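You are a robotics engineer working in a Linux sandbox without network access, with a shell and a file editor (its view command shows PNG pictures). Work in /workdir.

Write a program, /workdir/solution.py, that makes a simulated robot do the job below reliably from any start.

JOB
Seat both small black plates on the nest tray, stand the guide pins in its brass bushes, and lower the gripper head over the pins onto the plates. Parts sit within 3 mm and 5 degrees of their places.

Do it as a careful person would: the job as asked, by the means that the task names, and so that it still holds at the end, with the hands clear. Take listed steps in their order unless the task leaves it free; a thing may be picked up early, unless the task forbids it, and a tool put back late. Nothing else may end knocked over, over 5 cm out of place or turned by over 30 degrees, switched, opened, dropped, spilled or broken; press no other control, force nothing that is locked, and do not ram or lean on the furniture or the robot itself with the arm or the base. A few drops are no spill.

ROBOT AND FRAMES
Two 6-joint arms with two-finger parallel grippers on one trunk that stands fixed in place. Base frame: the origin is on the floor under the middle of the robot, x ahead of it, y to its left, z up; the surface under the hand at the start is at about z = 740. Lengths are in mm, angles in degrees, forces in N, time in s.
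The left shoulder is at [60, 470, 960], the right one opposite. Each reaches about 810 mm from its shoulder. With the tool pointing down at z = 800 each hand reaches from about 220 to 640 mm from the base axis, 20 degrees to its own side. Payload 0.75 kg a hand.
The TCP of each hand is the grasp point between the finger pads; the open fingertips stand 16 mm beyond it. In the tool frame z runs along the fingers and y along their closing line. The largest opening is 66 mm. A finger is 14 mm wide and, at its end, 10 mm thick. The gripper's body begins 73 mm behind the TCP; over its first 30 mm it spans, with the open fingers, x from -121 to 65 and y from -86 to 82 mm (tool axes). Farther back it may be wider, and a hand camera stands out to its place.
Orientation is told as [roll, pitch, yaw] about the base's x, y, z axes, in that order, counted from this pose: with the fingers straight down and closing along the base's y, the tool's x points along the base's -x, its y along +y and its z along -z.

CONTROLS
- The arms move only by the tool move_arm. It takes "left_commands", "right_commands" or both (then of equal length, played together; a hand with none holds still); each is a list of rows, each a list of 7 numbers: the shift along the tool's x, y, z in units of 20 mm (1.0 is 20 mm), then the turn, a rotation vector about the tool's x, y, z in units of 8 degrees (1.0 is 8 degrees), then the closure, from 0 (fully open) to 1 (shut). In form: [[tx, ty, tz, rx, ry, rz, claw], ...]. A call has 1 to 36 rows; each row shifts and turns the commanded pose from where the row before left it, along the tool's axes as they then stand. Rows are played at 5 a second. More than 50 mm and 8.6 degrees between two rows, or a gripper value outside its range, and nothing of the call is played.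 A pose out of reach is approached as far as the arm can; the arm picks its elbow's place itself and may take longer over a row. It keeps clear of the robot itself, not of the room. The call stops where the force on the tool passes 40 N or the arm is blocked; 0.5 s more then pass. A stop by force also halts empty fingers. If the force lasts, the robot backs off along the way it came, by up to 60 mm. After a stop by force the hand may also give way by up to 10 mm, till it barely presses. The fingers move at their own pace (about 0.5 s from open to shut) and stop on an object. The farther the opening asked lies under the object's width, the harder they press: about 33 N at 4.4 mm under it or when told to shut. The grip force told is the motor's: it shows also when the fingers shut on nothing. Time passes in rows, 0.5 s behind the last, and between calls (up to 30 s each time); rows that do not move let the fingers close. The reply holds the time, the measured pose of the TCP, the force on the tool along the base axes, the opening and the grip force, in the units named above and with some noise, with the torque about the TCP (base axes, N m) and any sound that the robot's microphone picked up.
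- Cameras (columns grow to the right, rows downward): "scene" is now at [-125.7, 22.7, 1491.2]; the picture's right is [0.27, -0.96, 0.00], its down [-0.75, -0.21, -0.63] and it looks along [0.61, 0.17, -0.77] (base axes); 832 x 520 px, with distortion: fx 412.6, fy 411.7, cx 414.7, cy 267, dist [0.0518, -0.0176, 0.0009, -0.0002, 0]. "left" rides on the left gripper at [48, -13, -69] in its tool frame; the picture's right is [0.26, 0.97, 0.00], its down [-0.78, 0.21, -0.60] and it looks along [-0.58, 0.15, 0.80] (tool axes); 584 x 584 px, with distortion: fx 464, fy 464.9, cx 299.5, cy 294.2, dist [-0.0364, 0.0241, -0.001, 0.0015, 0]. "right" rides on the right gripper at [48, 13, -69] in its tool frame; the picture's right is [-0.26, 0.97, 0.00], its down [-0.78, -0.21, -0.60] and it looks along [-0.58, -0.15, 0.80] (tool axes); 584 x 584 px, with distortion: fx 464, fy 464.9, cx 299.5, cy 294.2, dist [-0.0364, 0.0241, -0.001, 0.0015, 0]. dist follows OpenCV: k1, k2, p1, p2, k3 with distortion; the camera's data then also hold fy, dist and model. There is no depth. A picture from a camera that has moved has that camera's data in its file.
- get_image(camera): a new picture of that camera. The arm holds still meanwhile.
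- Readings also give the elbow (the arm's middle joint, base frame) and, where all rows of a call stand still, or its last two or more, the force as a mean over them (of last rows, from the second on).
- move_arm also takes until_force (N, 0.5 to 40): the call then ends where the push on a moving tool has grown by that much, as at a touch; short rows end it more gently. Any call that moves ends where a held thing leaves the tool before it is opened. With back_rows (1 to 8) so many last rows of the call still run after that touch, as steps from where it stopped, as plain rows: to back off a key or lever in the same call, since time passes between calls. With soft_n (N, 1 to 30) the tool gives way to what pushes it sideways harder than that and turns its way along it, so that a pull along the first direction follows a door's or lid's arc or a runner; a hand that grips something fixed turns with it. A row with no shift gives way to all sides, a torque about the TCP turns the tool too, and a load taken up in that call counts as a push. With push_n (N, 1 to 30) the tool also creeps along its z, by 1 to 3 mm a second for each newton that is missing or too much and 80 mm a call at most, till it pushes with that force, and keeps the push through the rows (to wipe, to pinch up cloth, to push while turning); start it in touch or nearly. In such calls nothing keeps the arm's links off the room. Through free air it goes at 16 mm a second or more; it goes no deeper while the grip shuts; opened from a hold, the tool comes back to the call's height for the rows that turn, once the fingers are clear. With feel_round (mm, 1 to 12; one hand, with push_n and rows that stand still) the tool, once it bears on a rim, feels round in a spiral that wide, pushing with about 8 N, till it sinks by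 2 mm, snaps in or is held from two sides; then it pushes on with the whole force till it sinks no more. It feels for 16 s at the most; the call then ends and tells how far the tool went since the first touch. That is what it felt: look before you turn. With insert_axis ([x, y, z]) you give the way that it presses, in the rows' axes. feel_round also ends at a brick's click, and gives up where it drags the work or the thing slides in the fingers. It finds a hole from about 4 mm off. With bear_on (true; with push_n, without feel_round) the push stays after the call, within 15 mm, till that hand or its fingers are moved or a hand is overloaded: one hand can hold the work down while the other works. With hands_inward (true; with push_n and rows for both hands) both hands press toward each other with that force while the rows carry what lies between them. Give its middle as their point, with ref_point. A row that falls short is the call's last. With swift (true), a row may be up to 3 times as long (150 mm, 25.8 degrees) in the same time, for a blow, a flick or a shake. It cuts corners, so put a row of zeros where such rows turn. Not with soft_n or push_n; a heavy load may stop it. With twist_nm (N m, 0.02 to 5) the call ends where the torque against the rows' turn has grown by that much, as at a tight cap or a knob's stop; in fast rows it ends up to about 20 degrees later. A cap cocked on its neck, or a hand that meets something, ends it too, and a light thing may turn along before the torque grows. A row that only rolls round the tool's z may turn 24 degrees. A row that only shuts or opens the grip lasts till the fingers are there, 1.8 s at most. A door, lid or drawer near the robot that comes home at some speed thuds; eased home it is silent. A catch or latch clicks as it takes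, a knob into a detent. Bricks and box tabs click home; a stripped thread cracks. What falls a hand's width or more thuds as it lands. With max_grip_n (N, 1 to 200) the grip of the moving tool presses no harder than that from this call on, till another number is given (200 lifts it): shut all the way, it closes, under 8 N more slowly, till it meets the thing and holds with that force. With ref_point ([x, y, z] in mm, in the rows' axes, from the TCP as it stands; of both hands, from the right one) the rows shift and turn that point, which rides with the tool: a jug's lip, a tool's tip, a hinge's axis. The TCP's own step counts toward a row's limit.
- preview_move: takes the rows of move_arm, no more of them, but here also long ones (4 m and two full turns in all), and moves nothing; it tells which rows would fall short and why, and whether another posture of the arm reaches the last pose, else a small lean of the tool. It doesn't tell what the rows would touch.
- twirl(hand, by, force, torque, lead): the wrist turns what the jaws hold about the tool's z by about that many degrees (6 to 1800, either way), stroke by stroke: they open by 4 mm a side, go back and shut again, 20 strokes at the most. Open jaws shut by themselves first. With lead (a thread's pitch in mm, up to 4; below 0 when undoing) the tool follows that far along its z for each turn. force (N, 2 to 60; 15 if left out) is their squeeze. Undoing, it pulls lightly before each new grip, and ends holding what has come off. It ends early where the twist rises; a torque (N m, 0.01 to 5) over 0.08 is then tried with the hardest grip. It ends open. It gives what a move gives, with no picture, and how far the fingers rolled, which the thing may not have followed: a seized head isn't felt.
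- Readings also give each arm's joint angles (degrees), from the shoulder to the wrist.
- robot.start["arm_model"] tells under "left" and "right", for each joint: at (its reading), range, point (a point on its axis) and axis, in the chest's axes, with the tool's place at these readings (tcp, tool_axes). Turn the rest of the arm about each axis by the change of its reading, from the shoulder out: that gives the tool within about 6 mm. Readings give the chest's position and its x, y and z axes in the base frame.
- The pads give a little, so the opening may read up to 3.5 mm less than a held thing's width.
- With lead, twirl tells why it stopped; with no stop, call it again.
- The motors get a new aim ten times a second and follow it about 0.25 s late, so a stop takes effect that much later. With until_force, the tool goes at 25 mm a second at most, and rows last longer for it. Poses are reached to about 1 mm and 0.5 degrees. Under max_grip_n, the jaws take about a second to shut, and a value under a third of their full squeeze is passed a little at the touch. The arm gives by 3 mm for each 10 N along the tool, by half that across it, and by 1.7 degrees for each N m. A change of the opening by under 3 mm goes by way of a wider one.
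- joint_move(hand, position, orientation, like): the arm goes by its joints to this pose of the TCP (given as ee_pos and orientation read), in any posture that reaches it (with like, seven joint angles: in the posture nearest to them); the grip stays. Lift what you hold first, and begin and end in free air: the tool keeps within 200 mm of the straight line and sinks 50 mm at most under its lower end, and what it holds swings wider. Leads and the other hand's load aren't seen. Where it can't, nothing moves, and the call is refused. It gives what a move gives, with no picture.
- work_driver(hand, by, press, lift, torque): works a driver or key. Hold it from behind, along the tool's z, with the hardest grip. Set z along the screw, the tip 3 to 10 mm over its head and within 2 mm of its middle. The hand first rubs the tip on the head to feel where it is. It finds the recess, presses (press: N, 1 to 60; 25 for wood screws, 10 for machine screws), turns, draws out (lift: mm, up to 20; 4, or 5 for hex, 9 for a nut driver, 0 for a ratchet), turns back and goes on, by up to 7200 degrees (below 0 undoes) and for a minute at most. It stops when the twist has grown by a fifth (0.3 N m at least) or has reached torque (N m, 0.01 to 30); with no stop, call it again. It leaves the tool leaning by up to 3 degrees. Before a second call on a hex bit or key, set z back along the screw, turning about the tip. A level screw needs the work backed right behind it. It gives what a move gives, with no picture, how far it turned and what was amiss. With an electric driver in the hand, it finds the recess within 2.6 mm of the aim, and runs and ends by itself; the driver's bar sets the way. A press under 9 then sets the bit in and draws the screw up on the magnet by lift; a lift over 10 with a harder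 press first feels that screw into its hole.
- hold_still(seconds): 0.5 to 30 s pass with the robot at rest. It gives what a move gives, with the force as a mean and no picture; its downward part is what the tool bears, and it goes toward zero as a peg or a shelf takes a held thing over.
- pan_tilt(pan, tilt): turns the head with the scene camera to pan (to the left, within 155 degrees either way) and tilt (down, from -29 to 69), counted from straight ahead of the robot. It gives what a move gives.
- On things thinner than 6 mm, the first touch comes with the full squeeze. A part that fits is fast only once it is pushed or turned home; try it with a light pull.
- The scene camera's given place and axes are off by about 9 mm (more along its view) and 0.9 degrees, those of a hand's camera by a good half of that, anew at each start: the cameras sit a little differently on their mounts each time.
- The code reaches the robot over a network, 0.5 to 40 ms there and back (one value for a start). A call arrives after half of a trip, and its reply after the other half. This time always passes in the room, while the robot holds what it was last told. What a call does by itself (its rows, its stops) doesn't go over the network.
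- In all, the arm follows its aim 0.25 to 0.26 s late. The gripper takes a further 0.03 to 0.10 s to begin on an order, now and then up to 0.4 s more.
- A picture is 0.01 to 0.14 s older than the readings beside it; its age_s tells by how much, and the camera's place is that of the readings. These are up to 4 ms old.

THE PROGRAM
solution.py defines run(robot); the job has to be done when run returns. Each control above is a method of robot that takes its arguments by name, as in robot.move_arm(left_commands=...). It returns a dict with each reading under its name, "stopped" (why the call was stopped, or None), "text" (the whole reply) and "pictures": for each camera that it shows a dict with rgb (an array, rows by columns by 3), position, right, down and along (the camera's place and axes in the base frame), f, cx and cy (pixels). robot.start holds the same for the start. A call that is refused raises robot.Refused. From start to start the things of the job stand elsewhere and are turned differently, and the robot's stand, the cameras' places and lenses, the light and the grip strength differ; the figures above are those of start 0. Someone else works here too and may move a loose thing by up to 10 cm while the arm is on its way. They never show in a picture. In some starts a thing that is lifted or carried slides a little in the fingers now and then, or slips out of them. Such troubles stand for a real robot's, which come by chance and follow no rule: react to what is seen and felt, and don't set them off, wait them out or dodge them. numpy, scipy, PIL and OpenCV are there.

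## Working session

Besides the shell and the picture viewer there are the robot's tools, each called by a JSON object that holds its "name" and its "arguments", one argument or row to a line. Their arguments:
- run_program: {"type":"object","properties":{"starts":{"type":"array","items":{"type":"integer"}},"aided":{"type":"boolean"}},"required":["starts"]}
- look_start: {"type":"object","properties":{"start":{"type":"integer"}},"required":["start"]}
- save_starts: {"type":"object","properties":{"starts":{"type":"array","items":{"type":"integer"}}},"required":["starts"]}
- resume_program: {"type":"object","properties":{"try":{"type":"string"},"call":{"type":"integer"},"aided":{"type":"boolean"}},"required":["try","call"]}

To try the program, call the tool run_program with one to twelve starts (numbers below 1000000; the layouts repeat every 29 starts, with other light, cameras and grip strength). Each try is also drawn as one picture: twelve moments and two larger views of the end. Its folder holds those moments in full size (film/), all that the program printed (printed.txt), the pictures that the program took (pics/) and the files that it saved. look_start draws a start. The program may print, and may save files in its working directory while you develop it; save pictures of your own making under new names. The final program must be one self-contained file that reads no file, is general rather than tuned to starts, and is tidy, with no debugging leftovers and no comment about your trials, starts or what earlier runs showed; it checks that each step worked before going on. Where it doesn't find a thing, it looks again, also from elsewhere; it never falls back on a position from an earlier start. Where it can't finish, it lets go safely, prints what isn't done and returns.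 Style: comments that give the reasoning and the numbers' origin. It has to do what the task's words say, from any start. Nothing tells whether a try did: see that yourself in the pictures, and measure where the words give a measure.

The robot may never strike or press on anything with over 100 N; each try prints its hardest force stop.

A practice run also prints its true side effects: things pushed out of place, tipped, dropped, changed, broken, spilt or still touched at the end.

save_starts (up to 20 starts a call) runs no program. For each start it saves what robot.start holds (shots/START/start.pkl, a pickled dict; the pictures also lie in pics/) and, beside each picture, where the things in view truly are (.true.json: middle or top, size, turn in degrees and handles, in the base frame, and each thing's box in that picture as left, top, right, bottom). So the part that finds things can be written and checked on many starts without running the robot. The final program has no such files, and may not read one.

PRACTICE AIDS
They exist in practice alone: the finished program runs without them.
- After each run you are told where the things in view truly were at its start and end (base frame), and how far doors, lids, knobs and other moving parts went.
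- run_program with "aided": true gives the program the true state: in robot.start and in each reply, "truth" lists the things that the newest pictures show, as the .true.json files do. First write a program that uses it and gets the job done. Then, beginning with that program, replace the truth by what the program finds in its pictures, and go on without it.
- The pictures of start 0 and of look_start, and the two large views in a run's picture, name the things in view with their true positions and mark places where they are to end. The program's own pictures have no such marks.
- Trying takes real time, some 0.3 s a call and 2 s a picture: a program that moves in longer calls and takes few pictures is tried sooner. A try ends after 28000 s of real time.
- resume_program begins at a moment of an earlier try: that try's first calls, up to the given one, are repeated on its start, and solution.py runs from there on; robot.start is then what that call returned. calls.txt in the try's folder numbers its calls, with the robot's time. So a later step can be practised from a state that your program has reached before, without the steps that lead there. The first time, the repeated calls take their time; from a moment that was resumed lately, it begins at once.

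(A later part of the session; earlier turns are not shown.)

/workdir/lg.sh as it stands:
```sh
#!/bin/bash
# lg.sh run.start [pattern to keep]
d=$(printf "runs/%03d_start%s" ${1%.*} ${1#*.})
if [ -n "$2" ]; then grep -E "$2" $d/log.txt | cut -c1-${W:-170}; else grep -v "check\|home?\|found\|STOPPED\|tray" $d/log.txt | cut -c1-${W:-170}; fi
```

{"name": "run_program", "arguments": {
  "starts": [9,18,19,13],
  "aided": true
}}

```text
start 9: the program ran to its end; ended at 1001 s after 427 calls; force stops 0; side effects: none; picture: runs/030_start9/film.png
truly, at the start (base frame, mm): small black plate middle [509.0, 189.0, 760.0], turned -94.0 degrees; guide pin middle [353.0, -22.0, 792.0], turned -76.0 degrees; small black plate middle [520.0, 80.0, 755.0], turned -171.0 degrees; guide pin middle [402.0, -10.0, 792.0], turned -76.0 degrees; gripper head middle [710.0, 132.0, 760.0], turned -157.0 degrees; nest tray middle [365.0, 190.0, 757.0], turned -90.0 degrees; pin block middle [378.0, -16.0, 752.0], turned -76.0 degrees; blue plug middle [374.0, 401.0, 746.0], turned -90.0 degrees; yellow plug middle [306.0, 401.0, 746.0], turned -90.0 degrees; red plug middle [442.0, 401.0, 746.0], turned -90.0 degrees; case middle [370.0, -155.0, 748.0], turned -87.0 degrees; ribbed rest middle [506.0, 150.0, 748.0], turned -94.0 degrees; yellow plug middle [340.0, 491.0, 746.0], turned -90.0 degrees; blue plug middle [408.0, 491.0, 746.0], turned -90.0 degrees; case middle [490.0, -155.0, 748.0], turned -92.0 degrees; red plug middle [476.0, 491.0, 746.0], turned -90.0 degrees
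truly, at the end (base frame, mm): small black plate middle [365.0, 222.0, 772.0], turned -90.0 degrees; guide pin middle [365.0, 274.0, 801.0], turned 89.0 degrees; small black plate middle [365.0, 158.0, 772.0], turned -90.0 degrees; guide pin middle [267.0, 299.0, 746.0], turned -34.0 degrees; gripper head middle [710.0, 132.0, 760.0], turned -157.0 degrees; yellow plug middle [340.0, 491.0, 746.0], turned -90.0 degrees; brown mailer right front ear middle [330.0, -565.0, 741.0], turned to -0.0 degrees (shut 90.0, open 0.0); brown mailer front wall middle [329.0, -465.0, 741.0], turned to 0.0 degrees (shut 90.0, open 0.0); blue plug middle [408.0, 491.0, 746.0], turned -90.0 degrees; brown mailer right outer wall middle [403.0, -578.0, 741.0], turned to -0.0 degrees (shut 90.0, open 0.0); brown mailer middle [403.0, -465.0, 741.0], turned -90.0 degrees; brown mailer right wall top middle [403.0, -610.0, 741.0], turned to -0.0 degrees (shut 90.0, open 0.0); yellow plug middle [306.0, 401.0, 746.0], turned -90.0 degrees; blue plug middle [374.0, 401.0, 746.0], turned -90.0 degrees; brown mailer right inner wall middle [403.0, -641.0, 741.0], turned to -0.0 degrees (shut 90.0, open 0.0); red plug middle [476.0, 491.0, 746.0], turned -90.0 degrees
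truly, parts that move: brown mailer right front ear turns from 90 (shut) to 0 (open) degrees: -0 at the start, -0 to -0 on the way, -0 at the end; brown mailer front wall turns from 90 (shut) to 0 (open) degrees: 0 at the start, 0 to 0 on the way, 0 at the end; brown mailer right outer wall turns from 90 (shut) to 0 (open) degrees: -0 at the start, -0 to -0 on the way, -0 at the end; brown mailer right wall top turns from 90 (shut) to 0 (open) degrees: -0 at the start, -0 to -0 on the way, -0 at the end; brown mailer right inner wall turns from 90 (shut) to 0 (open) degrees: -0 at the start, -0 to -0 on the way, -0 at the end; brown mailer right back ear turns from 90 (shut) to 0 (open) degrees: 0 at the start, 0 to 0 on the way, 0 at the end; brown mailer left front ear turns from 90 (shut) to 0 (open) degrees: -0 at the start, -0 to -0 on the way, -0 at the end; brown mailer back wall turns from 90 (shut) to 0 (open) degrees: -0 at the start, -0 to -0 on the way, -0 at the end
Trouble: the pin isn't where it was put.
Trouble: the fingers didn't get hold of the pin.
Trouble: the pin is no longer where it was.
Stopped because a pin can't be found. Not in place: pin, head.
calls 428 pics 101 cpu 262

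start 18: the program ran to its end; ended at 740 s after 386 calls; force stops 0; side effects: none; picture: runs/030_start18/film.png
truly, at the start (base frame, mm): small black plate middle [446.0, -12.0, 759.0], turned 142.0 degrees; guide pin middle [293.0, -44.0, 792.0], turned -59.0 degrees; small black plate middle [425.0, -120.0, 744.0], turned -91.0 degrees; guide pin middle [336.0, -19.0, 792.0], turned -59.0 degrees; gripper head middle [664.0, 124.0, 785.0], turned 86.0 degrees; case middle [320.0, -205.0, 748.0], turned -87.0 degrees; pin block middle [315.0, -31.0, 752.0], turned -59.0 degrees; case middle [419.0, -202.0, 748.0], turned -85.0 degrees; nest tray middle [315.0, 140.0, 757.0], turned -90.0 degrees; brown mailer left inner wall middle [353.0, -339.0, 741.0], turned to -0.0 degrees (shut 90.0, open 0.0); ribbed rest middle [463.0, 24.0, 748.0], turned -91.0 degrees; brown mailer left wall top middle [353.0, -370.0, 741.0], turned to -0.0 degrees (shut 90.0, open 0.0); blue plug middle [324.0, 351.0, 746.0], turned -90.0 degrees; yellow plug middle [256.0, 351.0, 746.0], turned -90.0 degrees; red plug middle [392.0, 351.0, 746.0], turned -90.0 degrees; brown mailer left outer wall middle [353.0, -402.0, 741.0], turned to -0.0 degrees (shut 90.0, open 0.0)
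truly, at the end (base frame, mm): small black plate middle [315.0, 108.0, 772.0], turned 90.0 degrees; guide pin middle [315.0, 224.0, 801.0], turned 15.0 degrees; small black plate middle [315.0, 172.0, 772.0], turned 90.0 degrees; guide pin middle [316.0, 56.0, 801.0], turned -91.0 degrees; gripper head middle [316.0, 140.0, 821.0], turned -90.0 degrees; brown mailer middle [353.0, -515.0, 741.0], turned -90.0 degrees; brown mailer front wall middle [279.0, -515.0, 741.0], turned to 0.0 degrees (shut 90.0, open 0.0); blue plug middle [358.0, 441.0, 746.0], turned -90.0 degrees; yellow plug middle [290.0, 441.0, 746.0], turned -90.0 degrees; brown mailer back wall middle [428.0, -515.0, 741.0], turned to -0.0 degrees (shut 90.0, open 0.0); brown mailer right front ear middle [280.0, -615.0, 741.0], turned to -0.0 degrees (shut 90.0, open 0.0); brown mailer right outer wall middle [353.0, -628.0, 741.0], turned to -0.0 degrees (shut 90.0, open 0.0); brown mailer left front ear middle [280.0, -415.0, 741.0], turned to -0.0 degrees (shut 90.0, open 0.0); brown mailer left outer wall middle [353.0, -402.0, 741.0], turned to -0.0 degrees (shut 90.0, open 0.0); red plug middle [426.0, 441.0, 746.0], turned -90.0 degrees; brown mailer right back ear middle [426.0, -615.0, 741.0], turned to 0.0 degrees (shut 90.0, open 0.0)
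truly, parts that move: brown mailer left inner wall turns from 90 (shut) to 0 (open) degrees: -0 at the start, -0 to -0 on the way, -0 at the end; brown mailer left wall top turns from 90 (shut) to 0 (open) degrees: -0 at the start, -0 to -0 on the way, -0 at the end; brown mailer left outer wall turns from 90 (shut) to 0 (open) degrees: -0 at the start, -0 to -0 on the way, -0 at the end; brown mailer front wall turns from 90 (shut) to 0 (open) degrees: 0 at the start, 0 to 0 on the way, 0 at the end; brown mailer back wall turns from 90 (shut) to 0 (open) degrees: -0 at the start, -0 to -0 on the way, -0 at the end; brown mailer right front ear turns from 90 (shut) to 0 (open) degrees: -0 at the start, -0 to -0 on the way, -0 at the end; brown mailer right outer wall turns from 90 (shut) to 0 (open) degrees: -0 at the start, -0 to -0 on the way, -0 at the end; brown mailer left front ear turns from 90 (shut) to 0 (open) degrees: -0 at the start, -0 to -0 on the way, -0 at the end
The plates are seated, the pins stand in the bushes, and the head rests on the plates.
calls 387 pics 73 cpu 164

start 19: the program ran to its end; ended at 560 s after 293 calls; force stops 0; side effects: none; picture: runs/030_start19/film.png
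truly, at the start (base frame, mm): small black plate middle [502.0, 93.0, 744.0], turned -43.0 degrees; guide pin middle [323.0, -102.0, 792.0], turned -83.0 degrees; small black plate middle [493.0, -210.0, 752.0], turned 50.0 degrees; guide pin middle [373.0, -96.0, 792.0], turned -83.0 degrees; gripper head middle [620.0, -69.0, 785.0], turned -111.0 degrees; nest tray middle [365.0, 90.0, 757.0], turned -90.0 degrees; pin block middle [348.0, -99.0, 752.0], turned -83.0 degrees; case middle [370.0, -255.0, 748.0], turned -87.0 degrees; yellow plug middle [306.0, 301.0, 746.0], turned -90.0 degrees; blue plug middle [374.0, 301.0, 746.0], turned -90.0 degrees; ribbed rest middle [505.0, -35.0, 748.0], turned -90.0 degrees; red plug middle [442.0, 301.0, 746.0], turned -90.0 degrees; parking stand middle [605.0, 95.0, 761.0], turned -90.0 degrees; case middle [476.0, -288.0, 748.0], turned -97.0 degrees; yellow plug middle [340.0, 391.0, 746.0], turned -90.0 degrees; brown mailer left inner wall middle [403.0, -389.0, 741.0], turned to -0.0 degrees (shut 90.0, open 0.0)
truly, at the end (base frame, mm): small black plate middle [365.0, 122.0, 772.0], turned 90.0 degrees; guide pin middle [365.0, 174.0, 801.0], turned -3.0 degrees; small black plate middle [365.0, 58.0, 772.0], turned 90.0 degrees; guide pin middle [366.0, 6.0, 801.0], turned -91.0 degrees; gripper head middle [366.0, 91.0, 821.0], turned -90.0 degrees; brown mailer front wall middle [329.0, -565.0, 741.0], turned to 0.0 degrees (shut 90.0, open 0.0); brown mailer left front ear middle [330.0, -465.0, 741.0], turned to -0.0 degrees (shut 90.0, open 0.0); brown mailer middle [403.0, -565.0, 741.0], turned -90.0 degrees; brown mailer left outer wall middle [403.0, -452.0, 741.0], turned to -0.0 degrees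 (shut 90.0, open 0.0); yellow plug middle [340.0, 391.0, 746.0], turned -90.0 degrees; brown mailer left wall top middle [403.0, -420.0, 741.0], turned to -0.0 degrees (shut 90.0, open 0.0); blue plug middle [408.0, 391.0, 746.0], turned -90.0 degrees; brown mailer right front ear middle [330.0, -665.0, 741.0], turned to -0.0 degrees (shut 90.0, open 0.0); brown mailer left inner wall middle [403.0, -389.0, 741.0], turned to -0.0 degrees (shut 90.0, open 0.0); brown mailer back wall middle [478.0, -565.0, 741.0], turned to -0.0 degrees (shut 90.0, open 0.0); brown mailer left back ear middle [476.0, -465.0, 741.0], turned to 0.0 degrees (shut 90.0, open 0.0)
truly, parts that move: brown mailer left inner wall turns from 90 (shut) to 0 (open) degrees: -0 at the start, -0 to -0 on the way, -0 at the end; brown mailer front wall turns from 90 (shut) to 0 (open) degrees: 0 at the start, 0 to 0 on the way, 0 at the end; brown mailer left front ear turns from 90 (shut) to 0 (open) degrees: -0 at the start, -0 to -0 on the way, -0 at the end; brown mailer left outer wall turns from 90 (shut) to 0 (open) degrees: -0 at the start, -0 to -0 on the way, -0 at the end; brown mailer left wall top turns from 90 (shut) to 0 (open) degrees: -0 at the start, -0 to -0 on the way, -0 at the end; brown mailer right front ear turns from 90 (shut) to 0 (open) degrees: -0 at the start, -0 to -0 on the way, -0 at the end; brown mailer left back ear turns from 90 (shut) to 0 (open) degrees: 0 at the start, 0 to 0 on the way, 0 at the end; brown mailer back wall turns from 90 (shut) to 0 (open) degrees: -0 at the start, -0 to -0 on the way, -0 at the end
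Trouble: the plate is no longer where it was.
The plates are seated, the pins stand in the bushes, and the head rests on the plates.
calls 294 pics 59 cpu 113

start 13: the program ran to its end; ended at 588 s after 307 calls; force stops 0; side effects: none; picture: runs/030_start13/film.png
truly, at the start (base frame, mm): small black plate middle [444.0, 85.0, 752.0], turned 83.0 degrees; guide pin middle [279.0, -41.0, 792.0], turned -81.0 degrees; small black plate middle [525.0, -57.0, 752.0], turned 156.0 degrees; guide pin middle [328.0, -33.0, 792.0], turned -81.0 degrees; gripper head middle [638.0, 135.0, 789.0], turned -29.0 degrees; pin block middle [304.0, -37.0, 752.0], turned -81.0 degrees; case middle [320.0, -205.0, 748.0], turned -87.0 degrees; nest tray middle [315.0, 140.0, 757.0], turned -90.0 degrees; case middle [440.0, -205.0, 748.0], turned -92.0 degrees; ribbed rest middle [456.0, -11.0, 748.0], turned -82.0 degrees; brown mailer left inner wall middle [353.0, -339.0, 741.0], turned to -0.0 degrees (shut 90.0, open 0.0); blue plug middle [324.0, 351.0, 746.0], turned -90.0 degrees; yellow plug middle [256.0, 351.0, 746.0], turned -90.0 degrees; red plug middle [392.0, 351.0, 746.0], turned -90.0 degrees; brown mailer left wall top middle [353.0, -370.0, 741.0], turned to -0.0 degrees (shut 90.0, open 0.0); parking stand middle [564.0, 117.0, 761.0], turned -107.0 degrees
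truly, at the end (base frame, mm): small black plate middle [315.0, 172.0, 772.0], turned 90.0 degrees; guide pin middle [315.0, 56.0, 801.0], turned 91.0 degrees; small black plate middle [315.0, 108.0, 772.0], turned 90.0 degrees; guide pin middle [315.0, 224.0, 801.0], turned 90.0 degrees; gripper head middle [316.0, 140.0, 821.0], turned -90.0 degrees; brown mailer middle [353.0, -515.0, 741.0], turned -90.0 degrees; brown mailer front wall middle [279.0, -515.0, 741.0], turned to 0.0 degrees (shut 90.0, open 0.0); blue plug middle [358.0, 441.0, 746.0], turned -90.0 degrees; yellow plug middle [290.0, 441.0, 746.0], turned -90.0 degrees; brown mailer back wall middle [428.0, -515.0, 741.0], turned to -0.0 degrees (shut 90.0, open 0.0); brown mailer right front ear middle [280.0, -615.0, 741.0], turned to -0.0 degrees (shut 90.0, open 0.0); red plug middle [426.0, 441.0, 746.0], turned -90.0 degrees; brown mailer right outer wall middle [353.0, -628.0, 741.0], turned to -0.0 degrees (shut 90.0, open 0.0); brown mailer left front ear middle [280.0, -415.0, 741.0], turned to -0.0 degrees (shut 90.0, open 0.0); brown mailer left outer wall middle [353.0, -402.0, 741.0], turned to -0.0 degrees (shut 90.0, open 0.0); brown mailer right back ear middle [426.0, -615.0, 741.0], turned to 0.0 degrees (shut 90.0, open 0.0)
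truly, parts that move: brown mailer left inner wall turns from 90 (shut) to 0 (open) degrees: -0 at the start, -0 to -0 on the way, -0 at the end; brown mailer left wall top turns from 90 (shut) to 0 (open) degrees: -0 at the start, -0 to -0 on the way, -0 at the end; brown mailer front wall turns from 90 (shut) to 0 (open) degrees: 0 at the start, 0 to 0 on the way, 0 at the end; brown mailer back wall turns from 90 (shut) to 0 (open) degrees: -0 at the start, -0 to -0 on the way, -0 at the end; brown mailer right front ear turns from 90 (shut) to 0 (open) degrees: -0 at the start, -0 to -0 on the way, -0 at the end; brown mailer right outer wall turns from 90 (shut) to 0 (open) degrees: -0 at the start, -0 to -0 on the way, -0 at the end; brown mailer left front ear turns from 90 (shut) to 0 (open) degrees: -0 at the start, -0 to -0 on the way, -0 at the end; brown mailer left outer wall turns from 90 (shut) to 0 (open) degrees: -0 at the start, -0 to -0 on the way, -0 at the end
The plates are seated, the pins stand in the bushes, and the head rests on the plates.
calls 308 pics 61 cpu 138
```

```bash
cd /workdir && W=190 ./lg.sh 30.9 "" | grep -A60 "PLAN pin" | tail -42; for s in 18 19 13; do ./lg.sh 30.$s "moment|HAUL|hauled|PLAN head"; done
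```

```text
[149] PLAN pin 0 0.23 ('left', 12, 11, 28)
[154] hover pin 0.61 82 moved [0.8 0.2 0.8] ([402.0, -10.0, 792.0], -76.0, 0)
[161] down [ 0.1 -0.8  0.2 -0.  -0.  -0.1] [-4.4  4.8  1.6]
[163] hover pin 0.57 70 moved [-1.5 -3.7 -1.1] ([402.0, -10.0, 792.0], -76.0, 0)
[164] shut 11.10 [1.6 2.9 1.3] [ 2.5 -2.8  4.9]
[164] moment 0.990
[167] held 0.28 0.49 66 w 11.00 [ 0.3 -0.4 24.7 -1.9  8.2  0.4] [397.2 -13.9 810.1] ([402.0, -10.0, 835.0], -74.0, 1)
[167] PUT True 0.00 29.00 [-0.  84.  60.5]
[171] held 0.34 0.57 60 w 11.10 [ -0.1  -0.2  -0.9  -1.  -10.1   0.3] [364.1 275.9 856. ] ([355.0, 268.0, 876.0], 77.0, 10)
[173] held 0.55 0.55 61 w 11.10 [-0.7  0.2  0.5  0.1  0.6 -0. ] [364.4 276.3 855.8] ([355.0, 269.0, 876.0], 77.0, 10)
[173] PUT True 0.00 29.10 [-0.  84.  60.5]
[176] held 0.53 0.53 61 w 11.10 [ 0.  -0.  -1.  -0.2  0.4  0. ] [361.1 277.2 851.5] ([354.0, 273.0, 873.0], 62.0, 1)
[183] near [ 0.3  0.3 25.  -0.1 -0.1  0.1] [ 2.8 -2.  -2.4]
[184]   sink [-0.8  0.9  0.9  0.3  0.1 -0.4] [0.  0.2 5.5]
[184] down [-0.8  0.9 -2.1  0.3  0.1 -0.4] [0.  0.2 5.5]
[188] after 0.09 80 [-0.4  1.3  0.2] tilt 1.19 True ([267.0, 299.0, 746.0], -34.0, 90)
[188] MISHAP the pin isn't where it was put
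[238] PLAN pin 1 4.91 ('right', 12, 42, 28)
[243] hover pin 0.57 93 moved [ 1.  -0.2 -1.3] ([355.0, -22.0, 792.0], -77.0, 0)
[248] down [-0.   0.5 -0.5  0.3  0.2 -0.4] [-4.1 -1.7  3.3]
[250] hover pin 0.52 99 moved [-0.1 -0.9 -2.4] ([355.0, -22.0, 792.0], -77.0, 0)
[251] shut 0.00 [0.7 1.6 2.4] [-2.5 -1.8  3.5]
[253] MISHAP the fingers didn't get hold of the pin
[266] PLAN pin 1 5.44 ('right', 12, 42, 28)
[271] hover pin 0.57 101 moved [-1.3 -4.9  1. ] ([355.0, -22.0, 792.0], -77.0, 0)
[274] down [ 0.5  0.2 -2.8 -0.2  0.3 -0.3] [-3.1 -1.9  1.7]
[276] hover pin 0.44 103 moved [-0.9  1.  -2.1] ([355.0, -22.0, 792.0], -77.0, 0)
[278] MISHAP the pin is no longer where it was
[401] PLAN pin 0 0.23 ('left', 12, 12, 28)
[407] hover pin 0.70 83 moved [ 1.7 -2.3  0.4] ([355.0, -22.0, 792.0], -77.0, 0)
[410] down [-2.8 -2.8 -3.1 -0.1  0.1 -0.3] [-4.3  5.9  0.8]
[412] hover pin 0.72 53 moved [0.3 0.5 0. ] ([355.0, -22.0, 792.0], -77.0, 0)
[413] shut 11.60 [-2.9 -3.4 -3.7] [-2.3  4.3  0.9]
[413] moment 0.974
[416] held 0.45 0.45 39 w 11.60 [ 0.6  0.1  2.   0.5  1.2 -0.1] [353.3 -24.2 833.6] ([356.0, -24.0, 834.0], -77.0, 0)
[416] PUT True 0.00 29.60 [-0.  84.  60.5]
[419] held 0.71 0.71 37 w 11.60 [-0.4  0.1 -0.4 -0.1 -0.1  0. ] [357.3 272.4 854.8] ([361.0, 271.0, 856.0], 89.0, 1)
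[420] near [ 0.  -0.1 23.9 -0.2 -0.2  0.1] [ 2.  -0.9  1.2]
[421]   sink [-0.1  0.1  2.5  0.3 -0.  -0.1] [-2.7  0.7  8.3]
[421] down [-0.1  0.1 -0.5  0.3 -0.  -0.1] [-2.7  0.7  8.3]
[425] after 0.70 83 [0.5 0.5 1.2] tilt 1.02 True ([365.0, 274.0, 801.0], 89.0, 0)
[82] moment 0.933
[117] moment 0.710
[146] moment 0.946
[180] moment 0.994
[243] moment 0.929
[272] moment 0.977
[286] PLAN head 0 9.30 ('left', 44, 45, 60)
[300] moment 1.312
[302] HAUL 0.00 [ 0.1 -0.1  1.7] [-49.6  49.4   0. ] 1.172
[306] hauled [-2.1 -2.5 -2.2 -0.2  0.3 -0.3] [ 5.8 -6.1 -4.3]
[312] PLAN head 0 3.46 ('left', 44, 30, 60)
[326] moment 1.213
[328] HAUL 0.00 [-0.   0.1  1. ] [-2.1 80.   0. ] 1.131
[331] hauled [-4.1 -4.2 -0.3  0.1  0.2 -0.1] [ 6.7 -4.  -4.1]
[337] PLAN head 0 1.73 ('left', 44, 30, 60)
[349] moment 1.127
[85] moment 0.941
[141] moment 0.885
[174] moment 0.982
[204] moment 0.815
[217] PLAN head 0 12.11 ('right', 40, 44, 56)
[232] moment 1.316
[234] HAUL 0.00 [0.2 0.2 2.2] [ -73.9 -164.1    0. ] 1.031
[239] hauled [-0.6  3.2 -1.5  0.3  0.4  0.7] [ 4.8  2.2 -6.9]
[245] PLAN head 0 3.92 ('right', 40, 33, 56)
[261] moment 1.048
[83] moment 1.010
[121] moment 0.691
[155] moment 0.862
[181] moment 0.976
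[208] moment 0.949
[224] PLAN head 0 12.41 ('left', 40, 29, 56)
[239] moment 1.264
[246] HAUL -6.00 [ 28.2  63.8 -47.3] [-91.1  41.2   0. ] 1.022
[250] hauled [-0.4 -1.1 -0.  -0.   0.1  0.3] [ 7.7 -3.1 -7.2]
[256] PLAN head 0 0.23 ('left', 40, 12, 56)
[271] moment 1.107
```

```bash
cd /workdir && cat ev.py && python ev.py 30.9 4 1.0 c154 c163 c167 c171 c243 c250 c271 c276
```

```text
# ev.py run cols scale idx...  : fitted things drawn into the kept views
from lib import *
SH={s.name:s for s in(TRAY,PLATE,PIN,BLOCK,HEAD,STAND,REST,CASE)}
def events(n):
    out=[]
    for tag,call,rgb,focal,centre,clear,camera,th in pickle.load(open(rundir(n)+'/ev.pkl','rb')):
        v=View.__new__(View); v.rgb,v.focal,v.centre,v.clear,v.camera=rgb,focal,centre,clear,camera; v.size=np.array(rgb.shape[1::-1]); v.smooth=cv2.GaussianBlur(rgb.astype('f4'),(0,0),.7)
        out.append((tag,call,v,[Thing(SH[a],b) for a,b in th]))
    return out
if __name__=='__main__':
    E=events(sys.argv[1])
    if len(sys.argv)<3: print([(i,e[0],e[1]) for i,e in enumerate(E)]); sys.exit()
    T=[]
    for a in sys.argv[4:]:
        bare=a.endswith('b'); a=a.rstrip('b')
        for tag,call,v,th in ([E[int(a)]] if a[0]!='c' else [e for e in E if e[1]==int(a[1:])][-1:]):
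            im=draw(v,[] if bare else th,float(sys.argv[3])); cv2.putText(im,'%s %d'%(tag,call),(3,14),0,.5,(0,255,255),1); T.append(im)
    grid(T,int(sys.argv[2]))
```

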